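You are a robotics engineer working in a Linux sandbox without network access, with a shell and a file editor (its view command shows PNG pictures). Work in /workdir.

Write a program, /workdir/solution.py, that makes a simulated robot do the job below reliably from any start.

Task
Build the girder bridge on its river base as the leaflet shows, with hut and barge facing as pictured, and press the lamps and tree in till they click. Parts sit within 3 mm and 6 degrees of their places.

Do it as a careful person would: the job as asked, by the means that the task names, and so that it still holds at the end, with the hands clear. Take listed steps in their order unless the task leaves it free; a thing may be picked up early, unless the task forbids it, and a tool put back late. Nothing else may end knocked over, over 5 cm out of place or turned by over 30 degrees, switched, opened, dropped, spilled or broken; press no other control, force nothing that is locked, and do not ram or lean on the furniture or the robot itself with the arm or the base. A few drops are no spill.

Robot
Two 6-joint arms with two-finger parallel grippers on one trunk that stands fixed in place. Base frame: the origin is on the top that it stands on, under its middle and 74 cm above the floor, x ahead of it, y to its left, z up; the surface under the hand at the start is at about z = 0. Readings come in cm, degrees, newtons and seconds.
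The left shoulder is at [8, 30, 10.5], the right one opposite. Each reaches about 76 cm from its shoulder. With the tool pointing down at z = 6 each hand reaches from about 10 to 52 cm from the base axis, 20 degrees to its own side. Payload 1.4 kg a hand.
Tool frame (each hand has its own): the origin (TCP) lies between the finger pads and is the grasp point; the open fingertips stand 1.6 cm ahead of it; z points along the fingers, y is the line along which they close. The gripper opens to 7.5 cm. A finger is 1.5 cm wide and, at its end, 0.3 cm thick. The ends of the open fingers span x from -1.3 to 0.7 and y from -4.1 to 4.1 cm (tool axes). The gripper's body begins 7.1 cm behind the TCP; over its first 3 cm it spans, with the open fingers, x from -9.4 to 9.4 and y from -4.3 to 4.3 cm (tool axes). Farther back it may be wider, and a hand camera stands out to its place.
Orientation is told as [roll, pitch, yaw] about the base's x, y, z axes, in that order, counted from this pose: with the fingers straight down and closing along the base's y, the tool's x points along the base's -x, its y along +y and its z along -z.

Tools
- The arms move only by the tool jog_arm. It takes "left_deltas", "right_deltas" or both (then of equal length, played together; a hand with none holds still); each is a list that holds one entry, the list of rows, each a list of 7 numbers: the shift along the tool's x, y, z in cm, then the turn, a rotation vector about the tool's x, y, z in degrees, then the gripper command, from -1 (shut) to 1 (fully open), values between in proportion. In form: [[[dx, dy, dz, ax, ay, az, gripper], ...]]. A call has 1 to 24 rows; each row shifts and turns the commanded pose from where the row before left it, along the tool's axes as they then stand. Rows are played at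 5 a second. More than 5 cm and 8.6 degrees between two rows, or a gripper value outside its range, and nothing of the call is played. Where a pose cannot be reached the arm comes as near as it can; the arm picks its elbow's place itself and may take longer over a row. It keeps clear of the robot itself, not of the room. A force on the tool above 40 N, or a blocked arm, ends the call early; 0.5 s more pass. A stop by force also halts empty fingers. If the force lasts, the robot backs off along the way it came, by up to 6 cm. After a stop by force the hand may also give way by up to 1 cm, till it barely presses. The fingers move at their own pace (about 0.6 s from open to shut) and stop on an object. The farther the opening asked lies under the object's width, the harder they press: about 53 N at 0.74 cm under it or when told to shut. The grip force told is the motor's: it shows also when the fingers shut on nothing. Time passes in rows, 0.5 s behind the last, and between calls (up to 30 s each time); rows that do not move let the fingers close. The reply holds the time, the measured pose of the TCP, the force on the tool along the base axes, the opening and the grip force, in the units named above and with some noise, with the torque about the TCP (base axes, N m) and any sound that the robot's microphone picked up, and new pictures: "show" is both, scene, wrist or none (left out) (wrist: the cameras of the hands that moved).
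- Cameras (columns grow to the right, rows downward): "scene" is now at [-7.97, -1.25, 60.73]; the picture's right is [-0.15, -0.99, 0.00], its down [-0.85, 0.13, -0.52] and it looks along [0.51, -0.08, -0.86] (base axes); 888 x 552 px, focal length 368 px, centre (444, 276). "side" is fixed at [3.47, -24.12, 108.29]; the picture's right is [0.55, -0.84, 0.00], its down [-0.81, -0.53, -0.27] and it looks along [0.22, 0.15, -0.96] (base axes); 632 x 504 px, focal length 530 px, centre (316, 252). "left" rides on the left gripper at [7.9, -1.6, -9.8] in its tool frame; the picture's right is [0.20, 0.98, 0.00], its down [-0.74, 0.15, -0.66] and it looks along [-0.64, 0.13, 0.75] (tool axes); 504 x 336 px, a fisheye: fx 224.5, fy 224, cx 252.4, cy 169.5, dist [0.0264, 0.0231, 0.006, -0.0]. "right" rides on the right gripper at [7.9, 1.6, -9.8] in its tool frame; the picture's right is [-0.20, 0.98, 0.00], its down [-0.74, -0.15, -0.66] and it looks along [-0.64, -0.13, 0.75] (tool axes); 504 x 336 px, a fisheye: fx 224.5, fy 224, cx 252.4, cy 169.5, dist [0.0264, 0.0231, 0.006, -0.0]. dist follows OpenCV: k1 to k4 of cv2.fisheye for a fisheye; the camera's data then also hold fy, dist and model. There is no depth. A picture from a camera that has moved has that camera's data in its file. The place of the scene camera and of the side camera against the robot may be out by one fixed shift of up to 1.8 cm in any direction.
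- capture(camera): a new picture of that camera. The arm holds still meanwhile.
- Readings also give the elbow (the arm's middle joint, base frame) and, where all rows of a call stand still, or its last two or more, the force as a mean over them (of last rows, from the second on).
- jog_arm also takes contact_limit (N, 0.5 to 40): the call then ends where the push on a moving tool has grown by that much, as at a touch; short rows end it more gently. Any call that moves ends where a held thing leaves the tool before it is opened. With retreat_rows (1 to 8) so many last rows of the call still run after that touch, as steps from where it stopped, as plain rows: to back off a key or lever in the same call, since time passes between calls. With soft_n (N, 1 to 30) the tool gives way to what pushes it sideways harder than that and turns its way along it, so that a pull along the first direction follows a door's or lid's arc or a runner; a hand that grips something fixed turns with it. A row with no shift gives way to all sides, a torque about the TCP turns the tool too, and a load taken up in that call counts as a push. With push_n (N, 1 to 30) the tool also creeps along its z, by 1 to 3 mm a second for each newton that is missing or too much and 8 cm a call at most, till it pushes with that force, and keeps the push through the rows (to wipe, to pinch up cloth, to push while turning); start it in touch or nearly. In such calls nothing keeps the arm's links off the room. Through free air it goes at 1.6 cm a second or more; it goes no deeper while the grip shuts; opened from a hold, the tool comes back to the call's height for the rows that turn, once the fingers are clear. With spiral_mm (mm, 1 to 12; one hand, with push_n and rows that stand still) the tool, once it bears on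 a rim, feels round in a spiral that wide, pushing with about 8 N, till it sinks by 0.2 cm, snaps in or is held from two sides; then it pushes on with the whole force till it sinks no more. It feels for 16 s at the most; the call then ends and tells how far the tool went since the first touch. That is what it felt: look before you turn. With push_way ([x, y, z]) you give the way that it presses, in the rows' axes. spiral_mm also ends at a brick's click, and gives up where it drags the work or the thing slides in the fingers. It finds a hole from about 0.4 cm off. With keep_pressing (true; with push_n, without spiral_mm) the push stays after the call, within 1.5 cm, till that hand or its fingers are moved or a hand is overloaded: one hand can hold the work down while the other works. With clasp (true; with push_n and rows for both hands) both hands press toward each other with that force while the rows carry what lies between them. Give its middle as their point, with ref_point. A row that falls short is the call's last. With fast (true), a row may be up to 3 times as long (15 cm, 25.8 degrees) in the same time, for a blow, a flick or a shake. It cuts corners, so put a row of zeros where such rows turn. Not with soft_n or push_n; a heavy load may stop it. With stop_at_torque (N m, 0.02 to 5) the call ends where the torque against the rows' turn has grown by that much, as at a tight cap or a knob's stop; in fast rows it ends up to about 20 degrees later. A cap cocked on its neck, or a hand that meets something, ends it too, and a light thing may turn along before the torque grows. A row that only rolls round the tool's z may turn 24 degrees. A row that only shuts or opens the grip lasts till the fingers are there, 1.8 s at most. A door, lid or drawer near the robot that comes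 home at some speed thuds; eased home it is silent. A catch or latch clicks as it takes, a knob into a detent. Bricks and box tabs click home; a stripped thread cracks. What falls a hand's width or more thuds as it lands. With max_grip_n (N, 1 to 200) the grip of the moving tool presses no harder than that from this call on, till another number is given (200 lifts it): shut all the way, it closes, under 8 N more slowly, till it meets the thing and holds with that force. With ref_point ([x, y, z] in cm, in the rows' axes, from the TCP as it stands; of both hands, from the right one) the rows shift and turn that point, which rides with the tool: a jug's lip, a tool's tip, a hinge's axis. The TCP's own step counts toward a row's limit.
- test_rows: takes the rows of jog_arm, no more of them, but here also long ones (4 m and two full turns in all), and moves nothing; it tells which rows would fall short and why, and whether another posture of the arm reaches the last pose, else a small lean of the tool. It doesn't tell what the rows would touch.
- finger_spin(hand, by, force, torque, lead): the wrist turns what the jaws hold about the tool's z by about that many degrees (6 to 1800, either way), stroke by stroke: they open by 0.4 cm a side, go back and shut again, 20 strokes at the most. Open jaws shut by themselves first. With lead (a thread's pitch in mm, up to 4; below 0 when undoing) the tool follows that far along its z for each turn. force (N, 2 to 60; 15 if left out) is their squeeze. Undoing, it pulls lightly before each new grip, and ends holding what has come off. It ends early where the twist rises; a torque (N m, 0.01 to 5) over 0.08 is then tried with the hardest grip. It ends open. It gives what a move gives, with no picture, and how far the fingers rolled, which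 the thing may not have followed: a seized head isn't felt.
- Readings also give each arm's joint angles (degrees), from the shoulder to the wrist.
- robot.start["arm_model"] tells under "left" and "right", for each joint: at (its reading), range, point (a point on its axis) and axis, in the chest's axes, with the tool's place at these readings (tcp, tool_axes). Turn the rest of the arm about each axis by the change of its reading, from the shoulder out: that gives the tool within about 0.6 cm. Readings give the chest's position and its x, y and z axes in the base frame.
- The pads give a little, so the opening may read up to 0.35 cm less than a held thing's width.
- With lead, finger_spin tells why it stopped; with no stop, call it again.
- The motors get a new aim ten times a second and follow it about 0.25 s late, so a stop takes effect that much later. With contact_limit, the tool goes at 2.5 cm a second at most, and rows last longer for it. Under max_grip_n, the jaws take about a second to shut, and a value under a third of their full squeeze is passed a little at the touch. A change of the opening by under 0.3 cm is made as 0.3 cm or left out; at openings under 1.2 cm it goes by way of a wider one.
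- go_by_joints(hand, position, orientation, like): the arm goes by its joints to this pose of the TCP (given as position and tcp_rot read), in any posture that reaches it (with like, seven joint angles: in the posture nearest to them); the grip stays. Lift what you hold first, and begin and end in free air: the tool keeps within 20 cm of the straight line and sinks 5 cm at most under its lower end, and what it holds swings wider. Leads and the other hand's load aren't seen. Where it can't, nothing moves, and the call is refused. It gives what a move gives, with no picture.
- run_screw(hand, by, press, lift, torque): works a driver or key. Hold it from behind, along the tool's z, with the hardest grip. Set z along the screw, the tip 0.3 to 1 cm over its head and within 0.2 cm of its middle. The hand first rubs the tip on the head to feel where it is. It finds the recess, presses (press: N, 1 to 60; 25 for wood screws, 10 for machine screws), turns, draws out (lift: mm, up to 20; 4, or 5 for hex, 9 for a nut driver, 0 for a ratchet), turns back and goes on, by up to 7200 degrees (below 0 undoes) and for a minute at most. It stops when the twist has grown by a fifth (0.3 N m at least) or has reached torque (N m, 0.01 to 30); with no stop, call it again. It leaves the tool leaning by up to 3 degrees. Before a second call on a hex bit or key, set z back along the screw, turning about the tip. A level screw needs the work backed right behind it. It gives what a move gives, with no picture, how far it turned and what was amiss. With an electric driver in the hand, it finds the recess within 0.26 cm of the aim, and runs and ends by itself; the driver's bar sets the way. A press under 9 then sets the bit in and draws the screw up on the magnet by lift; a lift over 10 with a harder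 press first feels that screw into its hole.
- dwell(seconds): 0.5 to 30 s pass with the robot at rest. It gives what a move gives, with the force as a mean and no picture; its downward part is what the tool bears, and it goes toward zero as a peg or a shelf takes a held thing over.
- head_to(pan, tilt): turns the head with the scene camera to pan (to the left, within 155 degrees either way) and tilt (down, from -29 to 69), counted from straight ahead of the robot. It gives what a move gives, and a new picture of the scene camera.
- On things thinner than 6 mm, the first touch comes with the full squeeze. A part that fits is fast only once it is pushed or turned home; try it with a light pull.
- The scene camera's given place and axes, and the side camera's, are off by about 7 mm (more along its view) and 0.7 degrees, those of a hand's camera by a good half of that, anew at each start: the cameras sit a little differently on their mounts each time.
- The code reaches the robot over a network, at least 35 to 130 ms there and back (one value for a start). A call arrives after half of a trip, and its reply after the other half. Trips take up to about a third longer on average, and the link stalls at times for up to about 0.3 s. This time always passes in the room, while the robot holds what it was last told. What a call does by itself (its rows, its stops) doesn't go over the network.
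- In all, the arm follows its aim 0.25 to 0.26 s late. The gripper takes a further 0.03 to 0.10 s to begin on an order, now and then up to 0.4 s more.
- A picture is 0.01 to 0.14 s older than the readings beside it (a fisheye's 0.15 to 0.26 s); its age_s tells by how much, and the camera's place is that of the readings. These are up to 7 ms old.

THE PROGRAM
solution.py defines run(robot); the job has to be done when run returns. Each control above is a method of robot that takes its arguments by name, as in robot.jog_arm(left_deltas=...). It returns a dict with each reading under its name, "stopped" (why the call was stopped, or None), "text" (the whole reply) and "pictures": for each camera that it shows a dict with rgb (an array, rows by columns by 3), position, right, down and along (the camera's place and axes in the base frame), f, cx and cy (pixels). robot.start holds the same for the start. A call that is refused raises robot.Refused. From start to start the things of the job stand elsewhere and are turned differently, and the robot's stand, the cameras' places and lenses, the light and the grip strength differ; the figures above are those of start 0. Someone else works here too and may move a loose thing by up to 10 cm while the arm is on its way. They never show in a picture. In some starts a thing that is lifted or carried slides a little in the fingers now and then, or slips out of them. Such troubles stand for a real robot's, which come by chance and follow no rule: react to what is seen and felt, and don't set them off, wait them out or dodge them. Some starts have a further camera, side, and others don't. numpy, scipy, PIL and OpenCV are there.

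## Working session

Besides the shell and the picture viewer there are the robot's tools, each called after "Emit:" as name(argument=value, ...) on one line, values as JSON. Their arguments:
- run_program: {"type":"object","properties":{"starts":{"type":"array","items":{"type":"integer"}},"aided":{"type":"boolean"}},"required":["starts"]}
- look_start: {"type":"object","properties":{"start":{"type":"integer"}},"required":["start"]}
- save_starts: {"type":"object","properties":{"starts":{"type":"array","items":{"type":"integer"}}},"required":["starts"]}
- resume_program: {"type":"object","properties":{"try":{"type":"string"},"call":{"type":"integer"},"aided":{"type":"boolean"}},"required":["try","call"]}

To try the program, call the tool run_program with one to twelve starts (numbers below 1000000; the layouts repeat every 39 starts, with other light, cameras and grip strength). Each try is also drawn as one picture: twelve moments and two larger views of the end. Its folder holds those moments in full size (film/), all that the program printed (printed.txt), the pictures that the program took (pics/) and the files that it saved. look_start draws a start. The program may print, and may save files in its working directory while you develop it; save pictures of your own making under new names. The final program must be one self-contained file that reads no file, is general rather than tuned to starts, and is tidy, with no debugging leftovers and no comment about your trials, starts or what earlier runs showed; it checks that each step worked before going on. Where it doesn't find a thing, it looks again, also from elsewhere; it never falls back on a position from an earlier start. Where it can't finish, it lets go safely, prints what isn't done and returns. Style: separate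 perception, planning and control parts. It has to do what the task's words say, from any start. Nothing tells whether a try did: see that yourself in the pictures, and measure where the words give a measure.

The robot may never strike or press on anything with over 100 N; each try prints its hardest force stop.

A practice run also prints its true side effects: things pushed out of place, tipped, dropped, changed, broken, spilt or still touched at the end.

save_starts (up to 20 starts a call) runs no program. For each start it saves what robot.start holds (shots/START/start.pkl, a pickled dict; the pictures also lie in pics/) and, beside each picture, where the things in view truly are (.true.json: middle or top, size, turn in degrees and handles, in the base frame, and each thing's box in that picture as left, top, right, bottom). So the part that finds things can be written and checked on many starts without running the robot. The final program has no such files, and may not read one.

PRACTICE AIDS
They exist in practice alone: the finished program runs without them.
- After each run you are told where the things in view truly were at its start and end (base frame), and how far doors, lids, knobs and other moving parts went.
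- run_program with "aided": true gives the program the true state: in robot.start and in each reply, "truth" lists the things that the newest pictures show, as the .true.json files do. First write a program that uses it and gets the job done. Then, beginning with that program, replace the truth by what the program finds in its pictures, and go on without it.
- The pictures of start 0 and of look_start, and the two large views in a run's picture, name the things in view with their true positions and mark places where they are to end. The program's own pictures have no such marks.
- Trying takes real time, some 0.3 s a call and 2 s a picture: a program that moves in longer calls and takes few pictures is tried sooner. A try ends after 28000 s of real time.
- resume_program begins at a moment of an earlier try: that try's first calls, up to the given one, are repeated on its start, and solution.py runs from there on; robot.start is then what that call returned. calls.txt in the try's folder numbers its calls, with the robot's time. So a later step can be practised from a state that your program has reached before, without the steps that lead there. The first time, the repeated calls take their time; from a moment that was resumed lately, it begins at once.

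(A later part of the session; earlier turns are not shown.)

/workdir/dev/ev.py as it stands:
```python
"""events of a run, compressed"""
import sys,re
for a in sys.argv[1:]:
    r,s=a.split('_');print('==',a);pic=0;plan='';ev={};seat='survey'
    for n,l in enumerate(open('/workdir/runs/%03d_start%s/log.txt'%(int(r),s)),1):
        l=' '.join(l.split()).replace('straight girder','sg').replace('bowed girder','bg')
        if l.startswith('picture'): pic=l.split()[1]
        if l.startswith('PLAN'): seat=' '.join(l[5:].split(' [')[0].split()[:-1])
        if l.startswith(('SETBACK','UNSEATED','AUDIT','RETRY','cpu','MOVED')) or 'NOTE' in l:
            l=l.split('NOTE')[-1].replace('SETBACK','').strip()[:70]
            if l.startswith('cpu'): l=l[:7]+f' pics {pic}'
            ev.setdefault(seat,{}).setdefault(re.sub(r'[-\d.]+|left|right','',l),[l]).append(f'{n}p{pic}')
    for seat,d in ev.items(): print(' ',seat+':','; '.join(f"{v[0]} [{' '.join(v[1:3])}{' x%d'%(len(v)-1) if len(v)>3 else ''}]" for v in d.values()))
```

```bash
cd /workdir/dev; python ev.py 11_60 11_44 11_41 11_53 11_49 11_52 11_45 11_56; cat rl.py; cat ed.py
```

```text
== 11_60
  left footing: there is no way to bring the part there [299p47 304p48 x6]
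  right abutment: the abutment is not where it was [448p69]
  barge: the barge is not where it was [830p121]
  left lamp: heard: snap [1024p147]
  right lamp: heard: snap [1099p155]
  tree: the fingers have not closed well on the tree [1127p159 1155p163 x10]; heard: pop [1468p206]; the tree is not clearly seen in the hand [1488p207]; heard: snap [1548p212]; cpu 166 pics 216 [1595p216]
== 11_44
  right abutment: the abutment has left the fingers [603p88]; stopped in row 8 (left hand): the held thing left the tool; the comman [604p88]
  right pier: the pier is not clearly seen in the hand [879p119 930p123]
  left deck: the deck is not clearly seen in the hand [1093p143]; the deck has slid in the fingers [1120p145 1179p150]
  right deck: the deck is not clearly seen in the hand [1408p175 1472p179 x3]
  rear right sg: the sg does not go in [2103p255]
  rear middle bg: the bg does not go in [2579p321]; left hand out of reach, approached as far as the arm can: row 4 (row 4 [2580p321]; the bg does not come up [2581p321]; heard: thud [2659p332]; UNSEATED rear middle bg [2665p333 2674p334 x8]; the bg does not rest where it was put [2689p336 2879p371]; the part is not to be found [3033p407]
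== 11_41
  right abutment: the abutment is not clearly seen in the hand [424p62 454p64 x4]; stopped in row 7 (left hand): the force on the tool changed by as much [470p65 588p75]
  right pier: the pier is not clearly seen in the hand [885p106 916p108]; stopped in row 17 (left hand): the force on the tool changed by as muc [933p109]
  rear right sg: UNSEATED rear right sg [1548p184 1557p185 x8]; the sg does not rest where it was put [1573p187 2807p361]; a pose is out of reach [1763p226]; the sg is not clearly seen in the hand [2186p290]; the sg does not go in [2521p336]; there is no way to bring the part there [3042p409]
== 11_53
  front left sg: a pose is out of reach [1133p164]
  None: there is no way to bring the part there [1191p173 1196p174 x5]
  hut: UNSEATED hut [1576p227]
  left lamp: heard: snap [1666p236]
  right lamp: heard: snap [1738p244]
  tree: the fingers have not closed well on the tree [1764p248 1790p252 x5]; heard: snap [2013p282]; cpu 268 pics 287 [2077p287]
== 11_49
  left footing: the footing has left the fingers [214p31]; stopped in row 9 (left hand): the held thing left the tool; the comman [215p31]
  left abutment: the abutment is not where it was [500p70 532p75 x5]
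  right deck: the deck is not clearly seen in the hand [1220p164 1250p166]; stopped in row 13 (left hand): the force on the tool changed by as muc [1267p167]
  front right sg: the sg does not go in [1944p246 2162p270]
  left lamp: heard: snap [2542p317]
  right lamp: the lamp is not clearly seen in the hand [2621p325 2704p332 x6]; there is no way to bring the part there [3163p368 3168p369 x3]
  tree: heard: snap [3228p378]
== 11_52
  barge: the barge is not where it was [1188p172]; stopped in row 1 (left hand): the force on the tool passed its limit a [1318p188]; UNSEATED barge [1325p189]
  left lamp: heard: snap [1442p205]
  right lamp: heard: snap [1494p213]
  tree: heard: snap [1547p221]; cpu 140 pics 226 [1610p226]
== 11_45
  right footing: right hand out of reach, approached as far as the arm can: row 2 (row  [255p36 282p40]; a pose is out of reach [336p48]
  front right sg: the sg has slid in the fingers [1045p149]
  rear middle bg: there is no free way [1150p166]
  left lamp: heard: snap [1555p217]
  right lamp: heard: snap [1626p225]
  tree: heard: snap [1714p233]; cpu 156 pics 239 [1784p239]
== 11_56
  left lamp: heard: snap [1263p169]
  right lamp: heard: snap [1317p177]
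  tree: heard: snap [1442p191]; cpu 131 pics 196 [1507p196]
"""read run logs"""
from sim0 import *
KN={k.name:k for k in KINDS};SN={s.name:s for s in SEATS}
def shots(run):
    f=open(glob.glob(f'/workdir/runs/{run}/log.pkl')[0],'rb');L=[]
    while True:
        try: L.append(pickle.load(f))
        except Exception: return L
def rn(a):
    r,s=a.split('_');return '%03d_start%s'%(int(r),s)
def world_of(d):
    w=World([Arm(h,a['told_mount']) for h,a in zip(HANDS,d['arms'])]);w.place_robot(d['stand']);w.head=d['head'];w.wary=d['wary']
    for n,P,sure,slack,seat in d['parts']:
        p=Part(KN[n],P);p.sure,p.slack,p.seat=sure,slack,SN.get(seat);w.parts.append(p)
    for a,x in zip(w.arms,d['arms']):
        a.__dict__.update(x);a.load=None if x['load'] is None else w.parts[x['load']]
    return w
def pic_of(e):
    p=dict(e['pic']);p['rgb']=cv2.imdecode(np.frombuffer(p['rgb'],np.uint8),1);return p
def restore(e):
    v=View(pic_of(e))
    for k in('pose','kit','doubt','anchored'):
        if k in e: setattr(v,k,e[k])
    return world_of(e['world']),v
def dots(im,v,shape,pose,others,z,off,col):
    e=Edges(v,shape,pose,others,1,900)
    if e.count:
        for p in (e.pixels-off+.5)*z-.5: cv2.circle(im,tuple((p*16).astype(int)),11,col,-1,cv2.LINE_AA,4)
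def crop(v,c,w,h,z):
    off=np.clip(c-np.array([w/2,h/2]),0,np.maximum(v.size-[w,h],0)).astype(int)
    im=v.rgb[off[1]:off[1]+h,off[0]:off[0]+w,::-1];im=(255*(im/255)**.8).astype(np.uint8);return cv2.resize(im,None,fx=z,fy=z,interpolation=cv2.INTER_CUBIC),off
def draw(e,i):
    w,v=restore(e);f=[x for x in e['fits'] if x[0] in KN];f=max(f,key=lambda x:x[2]) if f else None
    if 'z' in i: z=2.4;im,off=crop(v,v.project(apply(f[1],KN[f[0]].shape.centre)) if f else v.middle,210,140,z)
    else: z=1 if v.fisheye else 1.135;im,off=crop(v,v.middle,*v.size,z)
    if 'p' not in i:
        for p in w.parts:
            if f and p.kind.name==f[0] and p is min([q for q in w.parts if q.kind is p.kind],key=lambda q:distance(q.pose[:3,3],f[1][:3,3])): p.pose=f[1];p.hot=1
        for p in w.parts: dots(im,v,p.kind.shape,p.pose if hasattr(p,'hot') else v.kit@p.pose,w.bodies([p]),z,off,(0,0,255) if hasattr(p,'hot') else (0,255,255) if p.sure else (255,255,0))
        dots(im,v,LANDMARKS,v.kit,w.bodies([s for s,_ in LANDMARKS.members]),z,off,(255,0,255))
    return lab(im,f"{i} {f[0]} {f[2]:.2f}" if f else str(i))
if __name__=='__main__':
    ims=[]
    for a in sys.argv[1:]:
        r,I=a.split(':');L=shots(rn(r))
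        for i in I.split(','): ims.append(draw(L[int(i.strip('pz'))],i))
    big=max(i.shape[1] for i in ims)>600
    sheet([cv2.resize(i,(1008,672) if big else (504,336)) for i in ims],'/workdir/v/a.png',1 if len(ims)==1 else 2 if big or len(ims) in(2,4) else 3)
def sub(path,a,b,n=1):
    path='/workdir/src/'+[f for f in __import__('os').listdir('/workdir/src') if f.startswith(path)][0] if '/' not in path else path
    s=open(path).read(); assert s.count(a)>=1,(path,a); assert n==0 or s.count(a)==1,('many',path,a); open(path,'w').write(s.replace(a,b))
def between(path,a,b,new):
    path='/workdir/src/'+[f for f in __import__('os').listdir('/workdir/src') if f.startswith(path)][0] if '/' not in path else path
    s=open(path).read(); i=s.index(a); j=s.index(b,i+1) if b else len(s); open(path,'w').write(s[:i]+new+s[j:])
```

```bash
cd /workdir/src; cat a_geom.py b_kit.py
```

```text
"""Builds the girder bridge kit with two arms.

The file has five parts: geometry, the description of kit and robot, perception, planning and control.
Lengths are in cm and angles in radians. Poses are 4x4 matrices in the kit's frame, except for "told" poses,
which are the robot's own readings in its base frame.
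"""
import functools
import itertools
import math
import os
import re

os.environ.setdefault("OPENBLAS_NUM_THREADS", "1")

import cv2
import numpy as np
from scipy.sparse import csr_array
from scipy.sparse.csgraph import dijkstra
from scipy.spatial import ConvexHull

cv2.setNumThreads(1)
RANDOM = np.random.default_rng(0)
DEG = math.pi / 180
UP = np.array([0.0, 0.0, 1.0])
HANDS = ("left", "right")


# ======================================================================================================
# Geometry
# ======================================================================================================

def frame(rotation=None, origin=(0, 0, 0)):
    pose = np.eye(4)
    if rotation is not None:
        pose[:3, :3] = rotation
    pose[:3, 3] = origin
    return pose


def shift(x=0.0, y=0.0, z=0.0):
    return frame(None, (x, y, z))


def turn(axis, angle):
    """Rotation about coordinate axis 0, 1 or 2 as a pose; an array of angles gives an array of poses."""
    angle = np.asarray(angle, float)
    pose = np.zeros(angle.shape + (4, 4))
    i, j = (axis + 1) % 3, (axis + 2) % 3
    pose[..., axis, axis] = pose[..., 3, 3] = 1
    pose[..., i, i] = pose[..., j, j] = np.cos(angle)
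    pose[..., j, i] = np.sin(angle)
    pose[..., i, j] = -pose[..., j, i]
    return pose


def inverse(pose):
    result = np.zeros_like(pose)
    result[..., :3, :3] = np.swapaxes(pose[..., :3, :3], -1, -2)
    result[..., :3, 3:] = -result[..., :3, :3] @ pose[..., :3, 3:]
    result[..., 3, 3] = 1
    return result


def apply(pose, points):
    points = np.asarray(points, float)
    if pose.ndim == 2:
        return points @ pose[:3, :3].T + pose[:3, 3]
    return points @ np.swapaxes(pose[..., :3, :3], -1, -2) + pose[..., None, :3, 3]


def twist(vector):
    """The pose for a shift and a rotation vector, given as six numbers."""
    return frame(cv2.Rodrigues(np.array(vector[3:], float))[0], vector[:3])


def untwist(pose):
    return np.concatenate([pose[:3, 3], cv2.Rodrigues(np.ascontiguousarray(pose[:3, :3]))[0].ravel()])


def small_twist(poses):
    """Like untwist, for one or many poses with a small turn."""
    skew = (poses - np.swapaxes(poses, -1, -2)) / 2
    return np.concatenate([poses[..., :3, 3], skew[..., (2, 0, 1), (1, 2, 0)]], axis=-1)


def adjoint(pose):
    """The matrix that takes a small twist from the pose's own axes into those in which the pose is given."""
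    rotation = pose[:3, :3]
    return np.block([[rotation, np.cross(pose[:3, 3], rotation.T).T], [np.zeros((3, 3)), rotation]])


def doubt_of(shift_cm, turn_deg):
    """A covariance from standard deviations, each one number or three."""
    return np.diag(np.concatenate([np.broadcast_to(shift_cm, 3), np.broadcast_to(turn_deg, 3) * DEG]) ** 2)


def unit(vectors):
    vectors = np.asarray(vectors, float)
    return vectors / (np.linalg.norm(vectors, axis=-1, keepdims=True) + 1e-12)


def distance(first, second):
    return np.linalg.norm(np.subtract(first, second), axis=-1)


def lattice(*axes):
    return np.array(list(itertools.product(*axes)), float)


def upright(direction):
    """The least turn that brings a direction to point straight up."""
    axis = np.cross(direction, (0, 0, 1))
    sine = np.linalg.norm(axis)
    return twist([0, 0, 0, *((axis / sine if sine > 1e-6 else np.eye(3)[0]) * math.atan2(sine, direction[2]))])


def angle_between(first, second):
    """The angle of the turn from one pose to another."""
    trace = np.sum(first[..., :3, :3] * second[..., :3, :3], axis=(-1, -2))
    return np.arccos(np.clip((trace - 1) / 2, -1, 1))


class Solid:
    """A convex piece of a thing, possibly with convex pockets cut into it and another paint on its level faces."""

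    def __init__(self, points, paint, level_paint=None, pockets=()):
        self.points, self.pockets = np.asarray(points, float), list(pockets)
        hull = ConvexHull(self.points)
        equations, self.volume = hull.equations, hull.volume
        same = np.abs(equations[:, None] - equations).max(axis=2) < 1e-6
        self.planes = equations[~np.tril(same, -1).any(axis=1)]
        level = np.abs(self.planes[:, 2]) > 0.999
        self.paints = np.where(level, PAINT[level_paint or paint], PAINT[paint])
        on_plane = (np.abs(self.points @ self.planes[:, :3].T + self.planes[:, 3]) < 1e-6).astype(int)
        self.edges = np.argwhere(np.triu(on_plane @ on_plane.T >= 2, 1))
        shared = on_plane[self.edges[:, 0]] * on_plane[self.edges[:, 1]]
        self.edge_normals = self.planes[np.argsort(-shared, axis=1)[:, :2], :3]


def block(x, y, z, paint, level_paint=None, pockets=()):
    """A box; each extent is a pair of limits or a width about zero."""
    limits = [(-e / 2, e / 2) if np.isscalar(e) else e for e in (x, y, z)]
    return Solid(lattice(*limits), paint, level_paint, pockets)


def plinth(length, width, height, paint, level_paint=None, pockets=()):
    """A box that stands on the origin, its lower edges chamfered."""
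    sole = lattice(about(0, length - 0.3), about(0, width - 0.3), [0])
    body = lattice(about(0, length), about(0, width), (0.15, height))
    return Solid(np.vstack([sole, body]), paint, level_paint, pockets)


def about(middle, width):
    return middle - width / 2, middle + width / 2


def lathe(profile, paint, at=(0, 0), pockets=(), sides=12):
    """A round piece from (radius, height) pairs."""
    angles = np.arange(sides) * 2 * math.pi / sides
    swell = math.pi / sides / math.sin(math.pi / sides)
    return Solid([(at[0] + swell * r * math.cos(a), at[1] + swell * r * math.sin(a), z)
                  for r, z in profile for a in angles], paint, None, pockets)


class Shape:
    """A rigid set of solids. For collisions it is a box for each solid, or for each storey if heights are given."""

    def __init__(self, solids, storeys=None):
        self.solids = solids
        groups = {}
        for number, solid in enumerate(solids):
            key = number if storeys is None else np.searchsorted(storeys, solid.points[:, 2].min() + 0.01)
            groups.setdefault(key, []).extend(solid.points)
        self.boxes = np.array([(np.min(points, axis=0), np.max(points, axis=0)) for points in groups.values()])
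        self.pieces = solids + [pocket for solid in solids for pocket in solid.pockets]
        self.points = np.vstack([solid.points for solid in solids])
        self.low, self.high = self.points.min(axis=0), self.points.max(axis=0)
        self.centre = (self.low + self.high) / 2
        self.radius = np.linalg.norm(self.points - self.centre, axis=1).max()
        self.edges = np.vstack([piece.points[piece.edges] for piece in self.pieces])
        self.edge_normals = np.vstack([piece.edge_normals * (piece in solids) for piece in self.pieces])

    def bodies(self, pose):
        return [(self, pose)]


class Group:
    """Several (shape, pose) pairs that are fitted to a picture as one body."""

    def __init__(self, members):
        self.members = members
        self.edges = np.vstack([apply(pose, shape.edges) for shape, pose in members])
        self.edge_normals = np.vstack([shape.edge_normals @ pose[:3, :3].T for shape, pose in members])

    def bodies(self, pose):
        return [(shape, pose @ place) for shape, place in self.members]


def skin(shape, spacing):
    """Points all over the faces of a shape's boxes."""
    points = []
    for low, high in shape.boxes:
        grid = lattice(*(np.linspace(a, b, int((b - a) / spacing) + 2) for a, b in zip(low, high)))
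        points.append(grid[((grid == low) | (grid == high)).any(axis=1)])
    return np.vstack(points)


def pierce(solid, eye, rays):
    """Inverse distances at which rays (3 x n) cross the solid's planes, split into entering and leaving ones."""
    offset = solid.planes[:, :3] @ eye + solid.planes[:, 3] + 1e-9
    nearness = (solid.planes[:, :3] / -offset[:, None]).astype(np.float32) @ rays
    front = offset > 0
    return front, nearness[front], nearness[~front]


def cast(bodies, eye, rays):
    """Follows unit rays into (shape, pose) pairs: inverse distance, body, paint and normal of what is hit."""
    count = len(rays)
    nearness, normal = np.zeros(count, np.float32), np.zeros((count, 3), np.float32)
    owner, paint = np.full(count, -1), np.zeros(count, int)
    rays = np.asarray(rays, np.float32)
    for number, (shape, pose) in enumerate(bodies):
        towards = apply(pose, shape.centre) - eye
        beyond = towards @ towards - shape.radius ** 2
        chosen = np.flatnonzero(rays @ towards.astype(np.float32) > (math.sqrt(beyond) if beyond > 0 else -1e9))
        if not len(chosen):
            continue
        local_eye = (eye - pose[:3, 3]) @ pose[:3, :3]
        local_rays = pose[:3, :3].T.astype(np.float32) @ rays[chosen].T
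        for solid in shape.solids:
            front, entering, leaving = pierce(solid, local_eye, local_rays)
            if not len(entering):
                continue
            enter, leave = entering.min(axis=0), leaving.max(axis=0)
            hits = np.flatnonzero((enter > leave) & (enter > nearness[chosen]))
            if not len(hits):
                continue
            faces = entering[:, hits].argmin(axis=0)
            enter, paints = enter[hits], solid.paints[front][faces]
            normals = (solid.planes[front, :3] @ pose[:3, :3].T)[faces]
            for pocket in solid.pockets:
                front, entering, leaving = pierce(pocket, local_eye, local_rays[:, hits])
                wall = leaving.max(axis=0)
                inside = np.flatnonzero((entering.min(axis=0, initial=1e9) >= enter) & (wall < enter))
                faces = leaving[:, inside].argmax(axis=0)
                enter[inside], paints[inside] = wall[inside], pocket.paints[~front][faces]
                normals[inside] = -(pocket.planes[~front, :3] @ pose[:3, :3].T)[faces]
            seen = (enter > leave[hits]) & (enter > nearness[chosen[hits]])
            where = chosen[hits[seen]]
            nearness[where], owner[where] = enter[seen], number
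            paint[where], normal[where] = paints[seen], normals[seen]
    return nearness, owner, paint, normal


# ======================================================================================================
# The kit, the bench and the robot
# ======================================================================================================

# Each paint's colour on faces that look up and on faces that look sideways. "motley" is any colour at all.
PAINTS = dict(
    motley=((190, 183, 170), (170, 163, 150)), table=((168, 160, 142), (60, 60, 55)),
    board=((220, 180, 110), (74, 50, 20)), beech=((170, 112, 58), (58, 27, 5)),
    grass=((140, 155, 64), (40, 55, 20)), water=((70, 125, 145), (30, 50, 60)),
    plywood=((212, 182, 132), (70, 60, 40)), black=((32, 27, 22), (11, 8, 4)),
    ring=((150, 110, 30), (100, 70, 15)), brass=((215, 165, 65), (115, 70, 12)),
    concrete=((214, 198, 176), (118, 104, 82)), granite=((112, 103, 88), (66, 57, 44)),
    stone=((190, 164, 120), (95, 75, 45)), ballast=((120, 104, 84), (60, 55, 45)),
    sleeper=((52, 38, 28), (16, 10, 6)), rail=((200, 190, 165), (70, 55, 35)),
    brick=((178, 114, 84), (70, 36, 22)), steel=((155, 143, 126), (20, 16, 8)),
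    green=((58, 108, 54), (8, 30, 8)), blue=((48, 90, 162), (5, 16, 44)),
    slate=((78, 79, 83), (22, 20, 16)), planks=((222, 200, 155), (128, 104, 66)),
    yellow=((225, 175, 35), (140, 85, 8)), white=((235, 225, 210), (140, 130, 115)),
    fir=((55, 100, 45), (8, 24, 8)), bark=((80, 44, 22), (30, 12, 5)),
    glass=((200, 180, 110), (140, 114, 60)), finger=((56, 52, 48), (28, 24, 19)))
PAINT = {name: number for number, name in enumerate(PAINTS)}
COLOURS = np.array(list(PAINTS.values()), np.float32)

# The kit's frame has its origin on the table under the middle of the river base; the bridge runs along its y.
BOARD_TOP, RACK_TOP, BASE_TOP, SOCKET, PIN = 0.92, 1.73, 2.65, 0.8, 0.7
BRIDGE_X, FRONT_X, ABUTMENT_Y, PIER_Y, SPAN, SLOT_Y, HUT_Y = 2.8, -4.5, 17.3, 5.5, 11.0, 2.35, 16.5
CABLES_Y = -48
LAMP_HOLES, TREE_HOLE = ((-4.8, 11.2), (-4.8, -11.2)), (-4.5, -16.8)
RACK_SLOTS = [shift(-16.3 + 3.8 * n, 35.2, RACK_TOP - SOCKET) @ turn(2, 90 * DEG) for n in range(6)]
HOLDER_HOLES = [shift(-16.3 + 5.5 * n, 25.5, RACK_TOP - PIN) for n in range(3)]


def river_base():
    def socket(x, y, length, width):
        return block(about(x, length + 0.09), about(y, width + 0.09), (BASE_TOP - 0.73, BASE_TOP + 0.003),
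                     "black", "plywood")

    height = (BOARD_TOP, BASE_TOP)
    solids = [block(15, (9, 20), height, "black", "grass",
                    [socket(BRIDGE_X, ABUTMENT_Y, 5.6, 4.4), socket(FRONT_X, HUT_Y, 2.4, 3.4)]),
              block(15, (-20, -9), height, "black", "grass", [socket(BRIDGE_X, -ABUTMENT_Y, 5.6, 4.4)]),
              block(15, 18, height, "black", "water",
                    [socket(BRIDGE_X, y, 5.6, 3) for y in (PIER_Y, -PIER_Y)] + [socket(FRONT_X, 0, 2.2, 5.2)])]
    for place in (*LAMP_HOLES, TREE_HOLE):
        solids += [lathe([(0.7, BASE_TOP - 0.1), (0.7, BASE_TOP + 0.01)], "ring", place),
                   lathe([(0.35, BASE_TOP - 0.1), (0.35, BASE_TOP + 0.02)], "black", place)]
    shape = Shape(solids, [])
    shore = (np.abs(shape.edges[:, 0, 1]) == 9) & (shape.edges[:, 0, 1] == shape.edges[:, 1, 1])
    shape.edges, shape.edge_normals = shape.edges[~shore], shape.edge_normals[~shore]
    return shape


BASE = river_base()
TABLE = Shape([block((-47.9, 31.8), (-150, 55.7), (-20, 0), "table")])
BOARD = Shape([block((-21, 10), 84, (-5, BOARD_TOP), "board")])
RACKS = Shape([block((-17.72, 4.08), (31, 39.4), (BOARD_TOP, RACK_TOP), "beech"),
               block((-17.72, -3.8), (24.1, 26.9), (BOARD_TOP, RACK_TOP), "beech")])
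LEAFLET = Shape([block((0, 0.8), 42, (0, 30.3), "motley"), block((0.8, 4), 40, (0, 18), "motley")])
ROOM = Shape([block((32, 60), 400, (-80, 150), "motley"), block((5, 32), 400, (58, 70), "motley"),
              block((16, 31), (-150, -48), (0, 8), "motley"), block((16, 31), (-150, -54), (8, 17), "motley"),
              block((7.1, 16), (-150, -53), (0, 7.4), "motley"), block((12, 25), 42, (-5, 0.5), "motley")])
BENCH = [(BASE, np.eye(4)), (RACKS, np.eye(4)), (BOARD, np.eye(4)), (TABLE, np.eye(4)), (ROOM, np.eye(4)),
         (LEAFLET, shift(x=10.3) @ turn(1, 22 * DEG))]


def ground_height(x, y):
    """The height of table, board, racks or river base at places in the kit's frame."""
    height = np.zeros(np.shape(x))
    for low, high in (*BOARD.boxes, *RACKS.boxes, *BASE.boxes):
        height = np.where((x > low[0]) & (x < high[0]) & (y > low[1]) & (y < high[1]), high[2], height)
    return height


def peg(x, z):
    shank = lattice(about(x, 0.6), about(0, 0.6), (z, z + 0.65))
    return Solid(np.vstack([shank, lattice(about(x, 0.32), about(0, 0.32), [z + 0.8])]), "brass")


def track(ends, sleepers, z):
    return ([block(ends, about(y, 0.12), (z + 0.17, z + 0.42), "rail") for y in (-0.875, 0.875)]
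            + [block(about(x, 0.3), 2.9, (z, z + 0.17), "sleeper") for x in sleepers])


def girder(heights, paint):
    outline = [(-5.2, SOCKET), (5.2, SOCKET), *zip(np.linspace(-5.2, 5.2, len(heights)), heights)]
    return Shape([plinth(7, 0.4, SOCKET, paint), Solid([(x, y, z) for x, z in outline for y in (-0.35, 0.35)], paint)])


class Kind:
    """A sort of part, in a frame with the origin under the middle of its foot.

    turns is the number of turns about z that leave it the same. Each grip is the axis along which the fingers
    close, the width between them, a cost, and the points where the middle of the fingertips may be.
    """

    def __init__(self, name, shape, turns, grips, depth=SOCKET, lift=2.0):
        self.lift = lift
        self.name, self.shape, self.grips, self.depth, self.round = name, shape, grips, depth, turns > 2
        self.symmetries = turn(2, np.arange(turns) * 2 * math.pi / turns)
        middles = [(solid.points.min(axis=0) + solid.points.max(axis=0)) / 2 for solid in shape.solids]
        self.mass_centre = np.average(middles, axis=0, weights=[solid.volume for solid in shape.solids])
        self.rests, self.steady_rests = [], []
        self._find_rests()

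    def _find_rests(self):
        """Lists the poses in which it can lie on level ground, with its mass centre over the origin."""
        planes = ConvexHull(self.shape.points).equations
        heights = -(planes[:, :3] @ self.mass_centre + planes[:, 3])
        for down, height in sorted(zip(planes[:, :3], heights), key=lambda pair: pair[1]):
            cosines = planes[:, :3] @ down
            others = np.abs(cosines) < 0.9999
            margin = np.min((heights - height * cosines)[others] / np.sqrt(1 - cosines[others] ** 2)) / height
            twins = self.symmetries[:, :3, :3] @ down
            if (margin > 0.22 or down[2] < -0.999) and all((twins @ r[2, :3]).min() > -0.98 for r in self.rests):
                self.rests.append(self.levelled(shift(z=height) @ upright(-down) @ shift(*-self.mass_centre)))
                self.steady_rests += self.rests[-1:] * int(margin > 0.22)

    def levelled(self, pose):
        """The same pose, but a round part that lies is spun about its axis until its y is level."""
        lying = self.round and pose[2, 2] < 0.9
        return pose @ turn(2, math.atan2(pose[2, 1], pose[2, 0])) if lying else pose

    def settled(self, pose):
        """The pose in which it comes to rest if it is lowered on to the ground, tipping over any step."""
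        middle = apply(pose, self.mass_centre)
        points = apply(pose, self.shape.edges[:, :1] + np.diff(self.shape.edges, axis=1) * np.linspace(0, 1, 25)[:, None])
        points = points.reshape(-1, 3) - middle
        points = points[points[:, 2] < points[:, 2].min() + 0.8]
        tips = np.array([twist([0, 0, 0, size * math.cos(way), size * math.sin(way), 0])
                         for size in (0.4 * DEG, 2 * DEG) for way in np.arange(24) * 15 * DEG] + [np.eye(4)])
        tipped = shift(*middle)
        on_level_ground = np.ptp(ground_height(*apply(tipped, points).T[:2])) == 0
        for _ in range(30):
            trials = shift(*middle) @ tips[-1 if on_level_ground else 0:] @ frame(tipped[:3, :3])
            x, y, z = apply(trials, points).T
            rises = (ground_height(x, y) - z).max(axis=0)
            tipped = trials[rises.argmin()]
            if rises.min() > rises[-1] - 1e-4:
                break
        return shift(z=rises.min()) @ tipped @ shift(*-middle) @ pose

    def reversed(self, pose):
        """The pose with back and front exchanged."""
        return pose @ shift(*2 * self.shape.centre[:2]) @ turn(2, math.pi)

    def nearest_twin(self, pose, other):
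        """Of the poses that look the same as the first, the one that is turned most like the other."""
        if self.round:
            relative = inverse(pose) @ other
            return pose @ turn(2, math.atan2(relative[1, 0] - relative[0, 1], relative[0, 0] + relative[1, 1]))
        twins = pose @ self.symmetries
        return twins[angle_between(twins, other).argmin()]


FOOTING = Kind("footing", Shape([
    plinth(3, 5.6, 2.6, "granite", "concrete", [block(1.9, 4.3, (1.8, 2.603), "black", "granite")])]), 2,
    [(0, 3.0, 0, [(0, 0, 2.1), (0, 0, 1.4), (0, 1.9, 2.1)]), (1, 5.6, 0.1, [(0, 0, 2.1), (0, 0, 1.3)])])
ABUTMENT = Kind("abutment", Shape([
    plinth(4.4, 5.6, 6.44, "stone"), block(4.4, 5.6, (6.44, 6.8), "concrete"), peg(1.5, 6.8),
    block((-2.2, 0.7), 5.6, (6.8, 7.83), "stone", "ballast"), *track((-2.2, 0.7), np.linspace(-1.84, 0.34, 4), 7.83),
    *(block((-2.2, 0.7), about(y, 0.5), (7.83, 8.7), "stone", "concrete") for y in (-2.55, 2.55))], [6.8]), 1,
    [(0, 4.4, 0, [(0, 0, 5.4), (0, 0, 3.8), (0, 0, 2.2), (0, 2, 5.8), (0, -2, 5.8)]),
     (1, 5.6, 0, [(0, 0, 5.8), (0, 0, 4.0), (0, 0, 2.2)]), (1, 5.6, 1, [(-0.75, 0, 8)])])
PIER = Kind("pier", Shape([
    plinth(1.8, 4.2, 4.45, "brick"), block(2.8, 5, (4.45, 5), "concrete"), peg(0.7, 5), peg(-0.7, 5)], [4.45, 5]), 2,
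    [(0, 2.8, 0.6, [(0, y, 4.62) for y in (0, 1.2, 2, 2.4)]), (1, 5.0, 1, [(0, 0, 4.65), (0.4, 0, 4.65)]),
     (0, 1.8, 0, [(0, 1.2, 2.4), (0, 0, 1)]), (1, 4.2, 0, [(0.3, 0, 2.3), (0, 0, 1)])])
DECK = Kind("deck", Shape([
    block(10.9, 5.8, (0, 1), "steel", None,
          [block(about(x, 0.76), 0.7, (-0.003, 1.003), "steel") for x in (-4.8, 4.8)]
          + [block(7.1, about(y, 0.5), (-0.003, 1.003), "steel") for y in (-SLOT_Y, SLOT_Y)]),
    *track(10.9, np.linspace(-3.75, 3.75, 12), 1)], [1]), 2,
    [(1, 5.8, 0, [(x, 0, z) for x in (0, 3.5) for z in (0.95, 1.15, 0.3)]), (2, 1.42, 1, [(4.5, 0, 0.71)])],
    lift=3.0)
STRAIGHT = Kind("straight girder", girder([3, 3], "green"), 2,
                [(1, 0.7, 0, [(x, 0, 2.2) for x in (0, 2, 4.2)]), (2, 3.0, 1, [(2.5, 0.6, 1.5), (-2.5, 0.6, 1.5)])])
BOWED = Kind("bowed girder", girder(4.2 - 1.8 * np.linspace(-1, 1, 11) ** 2, "blue"), 2,
             [(1, 0.7, 0, [(0, 0, 2.9), (0, 0, 2.2), (2, 0, 2.2), (4.2, 0, 2)]), (2, 4.2, 1, [(0, 0.6, 2.1)])])
HUT = Kind("hut", Shape([
    plinth(3.4, 2.4, 0.8, "concrete"), block(3.4, 2.4, (0.8, 3.2), "planks"),
    Solid(np.vstack([lattice(about(0, 3.7), about(0, 2.7), [3.2]), lattice(about(0, 3.7), [0], [4.2])]), "slate"),
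    block((-1.2, -0.3), (-1.22, -1.1), (0.8, 2.9), "sleeper"), block((0.3, 1.3), (-1.22, -1.1), (1.87, 2.8), "slate")],
    [3.2]), 1,
    [(0, 3.7, 0, [(0, 0, 3.1), (0, 0.4, 3.3), (0, -0.4, 3.3)]), (1, 2.7, 1, [(0, 0, 2.7)]),
     (0, 3.4, 0, [(0, 0, 1), (0, 0.5, 2.1), (0, -0.5, 2.1)]), (1, 2.44, 0, [(0, 0, 1), (0.9, 0, 2.1), (-0.9, 0, 2.1)])])
BARGE = Kind("barge", Shape([
    plinth(5.2, 2.2, 0.8, "black"), block((-2.6, -1), 1.6, (1.76, 3), "white"),
    Solid(np.vstack([lattice((-2.9, 2.4), about(0, 2.2), (0.8, 1.75)), lattice([3.6], [0], (0.8, 1.75))]), "yellow"),
    block((-0.6, 2.1), 1.5, (1.7, 1.95), "black"), block((-1.1, -0.98), 1.2, (2.3, 2.7), "black")], [1.76]), 1,
    [(1, 2.2, 0, [(0, 0, 1.85), (0, 0, 2.05), (0, 0, 1.2), (-2, 0, 1.85)]),
     (0, 1.62, 0.5, [(-1.79, 0, 2.9), (-1.79, 0, 3.1)]), (2, 3.0, 1, [(-1.8, 0.3, 1.5), (-1.8, -0.3, 1.5)])])
LAMP = Kind("lamp", Shape([
    lathe([(0.2, 0), (0.33, 0.15), (0.33, PIN)], "brass"), lathe([(0.68, PIN), (0.68, 1.95)], "black"),
    lathe([(0.12, 1.95), (0.12, 6.15)], "black"), lathe([(0.18, 6.15), (0.4, 6.93)], "glass"),
    lathe([(0.46, 6.93), (0.03, 7.4)], "black")], [PIN, 1.95, 6.15]), 24,
    [(1, 1.38, 0, [(0, 0, 1.75), (0, 0, 1.95), (0.35, 0, 1.7)])], PIN)
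TREE = Kind("tree", Shape([
    lathe([(0.2, 0), (0.33, 0.15), (0.33, PIN)], "brass"), lathe([(0.68, PIN), (0.68, 3.2)], "bark"),
    *(lathe([(1.59 - 0.263 * n, 3.2 + 1.07 * n), (0.02, min(5.4 + 1.07 * n, 8.35))], "fir") for n in range(4))]), 24,
    [(1, 3.22, 0.5, [(0, 0, 3.0)]), (1, 1.38, 0, [(0, 0, 1.4), (0, 0, 2.0)])], PIN)
GIRDERS = (STRAIGHT, BOWED)
KINDS = (FOOTING, ABUTMENT, PIER, DECK, STRAIGHT, BOWED, BARGE, HUT, LAMP, TREE)


class Seat:
    """A place in the finished model: the leaflet's step, what goes there, where, and the seats that carry it."""

    def __init__(self, step, kind, name, place, yaw_deg, hosts=()):
        self.step, self.kind, self.hosts = step, kind, hosts
        self.name, self.pose = f"{name} {kind.name}".strip(), shift(*place) @ turn(2, yaw_deg * DEG)


def leaflet_seats():
    """The hut's door faces the front, and the barge's bow points to the right."""
    floor, sides = BASE_TOP - SOCKET, (("left", 1), ("right", -1))
    footings = [Seat(2, FOOTING, name, (BRIDGE_X, side * PIER_Y, floor), 90) for name, side in sides]
    abutments = [Seat(3, ABUTMENT, name, (BRIDGE_X, side * ABUTMENT_Y, floor), -90 * side) for name, side in sides]
    piers = [Seat(4, PIER, name, (BRIDGE_X, side * PIER_Y, floor + 1.8), 90, [footing])
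             for (name, side), footing in zip(sides, footings)]
    bearers = [abutments[0], *piers, abutments[1]]
    seats = footings + abutments + piers
    for number, name in enumerate(("left", "middle", "right")):
        y = (1 - number) * SPAN
        deck = Seat(5, DECK, name, (BRIDGE_X, y, floor + 6.8), 90, bearers[number:number + 2])
        step, kind = (7, BOWED) if name == "middle" else (6, STRAIGHT)
        seats += [deck] + [Seat(step, kind, f"{edge} {name}", (BRIDGE_X + x, y, floor + 7), 90, [deck])
                           for edge, x in (("rear", SLOT_Y), ("front", -SLOT_Y))]
    seats += [Seat(8, BARGE, "", (FRONT_X, 0, floor), -90), Seat(8, HUT, "", (FRONT_X, HUT_Y, floor), -90)]
    seats += [Seat(9, LAMP, name, (*hole, BASE_TOP - PIN), 0) for (name, _), hole in zip(sides, LAMP_HOLES)]
    return sorted(seats + [Seat(9, TREE, "", (*TREE_HOLE, BASE_TOP - PIN), 0)], key=lambda seat: seat.step)


SEATS = leaflet_seats()

# Sections through a finger from its tip back: z, x of its rear edge, and its inner and outer face beyond the gap.
FINGER_SECTIONS = np.array([(1.55, -0.45, 0.01, 0.27), (0.5, -1.46, 0.01, 0.48), (-1, -2.83, 0.08, 0.73),
                            (-2.1, -3.82, 0.15, 1.17), (-3.2, -4.92, 0.22, 1.64), (-4.3, -7.6, 0.6, 2.3),
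                            (-4.7, -9.4, 0.7, 2.45), (-7, -9.4, 0.7, 2.45)])
FINGER_FRONT, FINGERTIP, WIDEST = 0.61, np.array([-0.1, 0, 0.75]), 7.5


def finger(side):
    rings = [[(x, side * y, z) for x in (FINGER_FRONT, rear) for y in faces] for z, rear, *faces in FINGER_SECTIONS]
    shape = Shape([Solid(front + back, "finger") for front, back in itertools.pairwise(rings)])
    heights = shape.edges[:, :, 2]
    outline = (heights.min(axis=1) > -3.3) & ((np.ptp(heights, axis=1) > 0.1) | (heights[:, 0] > 1))
    shape.edges, shape.edge_normals = shape.edges[outline], shape.edge_normals[outline]
    return shape


def casing(*boxes):
    return Shape([block(*box, "motley") for box in boxes])


FINGERS = (finger(1), finger(-1))
LINKS = (casing(((-3.8, 5.5), 9, (-4.5, 3.5))),
         casing((6, 6.4, (3, 23)), (6.8, 9.6, (20, 29.8))),
         casing(((-8.8, 2), 9.6, (-3, 8)), ((-8.8, -3), 6.6, (8, 27.6))),
         casing(((-3, 3), 8, (-3, 3)), ((-9.6, -2), 6.4, (0, 10.6))),
         casing((6, 6, (-3.5, 8.2))),
         casing(((-9.5, 0.7), 8.6, (-8.7, -6.9)), ((-9.5, -6), 3, (-11, -8.7)), ((-2, 8), 4, (-12.4, -11))))
CAMERA = casing((2.4, 2.4, (-2.4, -0.05)))
BARRED = (casing(*(((1.5, 10.5), about(y, 22.4), (-5, 6.9)) for y in (-30, 30))), casing((9, 7.4, (-4.5, 23))))
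ARM_SHAPES = (*LINKS, CAMERA, *FINGERS)
ARM_FOOT = casing((7.4, 20, (-5, 0.5)), (7.6, 7.6, (0, 6)))
TRUNK = [(casing((10.6, 10.6, (-5, 2)), (7.6, 8, (2, 11))), np.eye(4)),
         (casing((4.5, 4.5, (0, 46))), shift(z=10) @ turn(1, -19 * DEG))]
```

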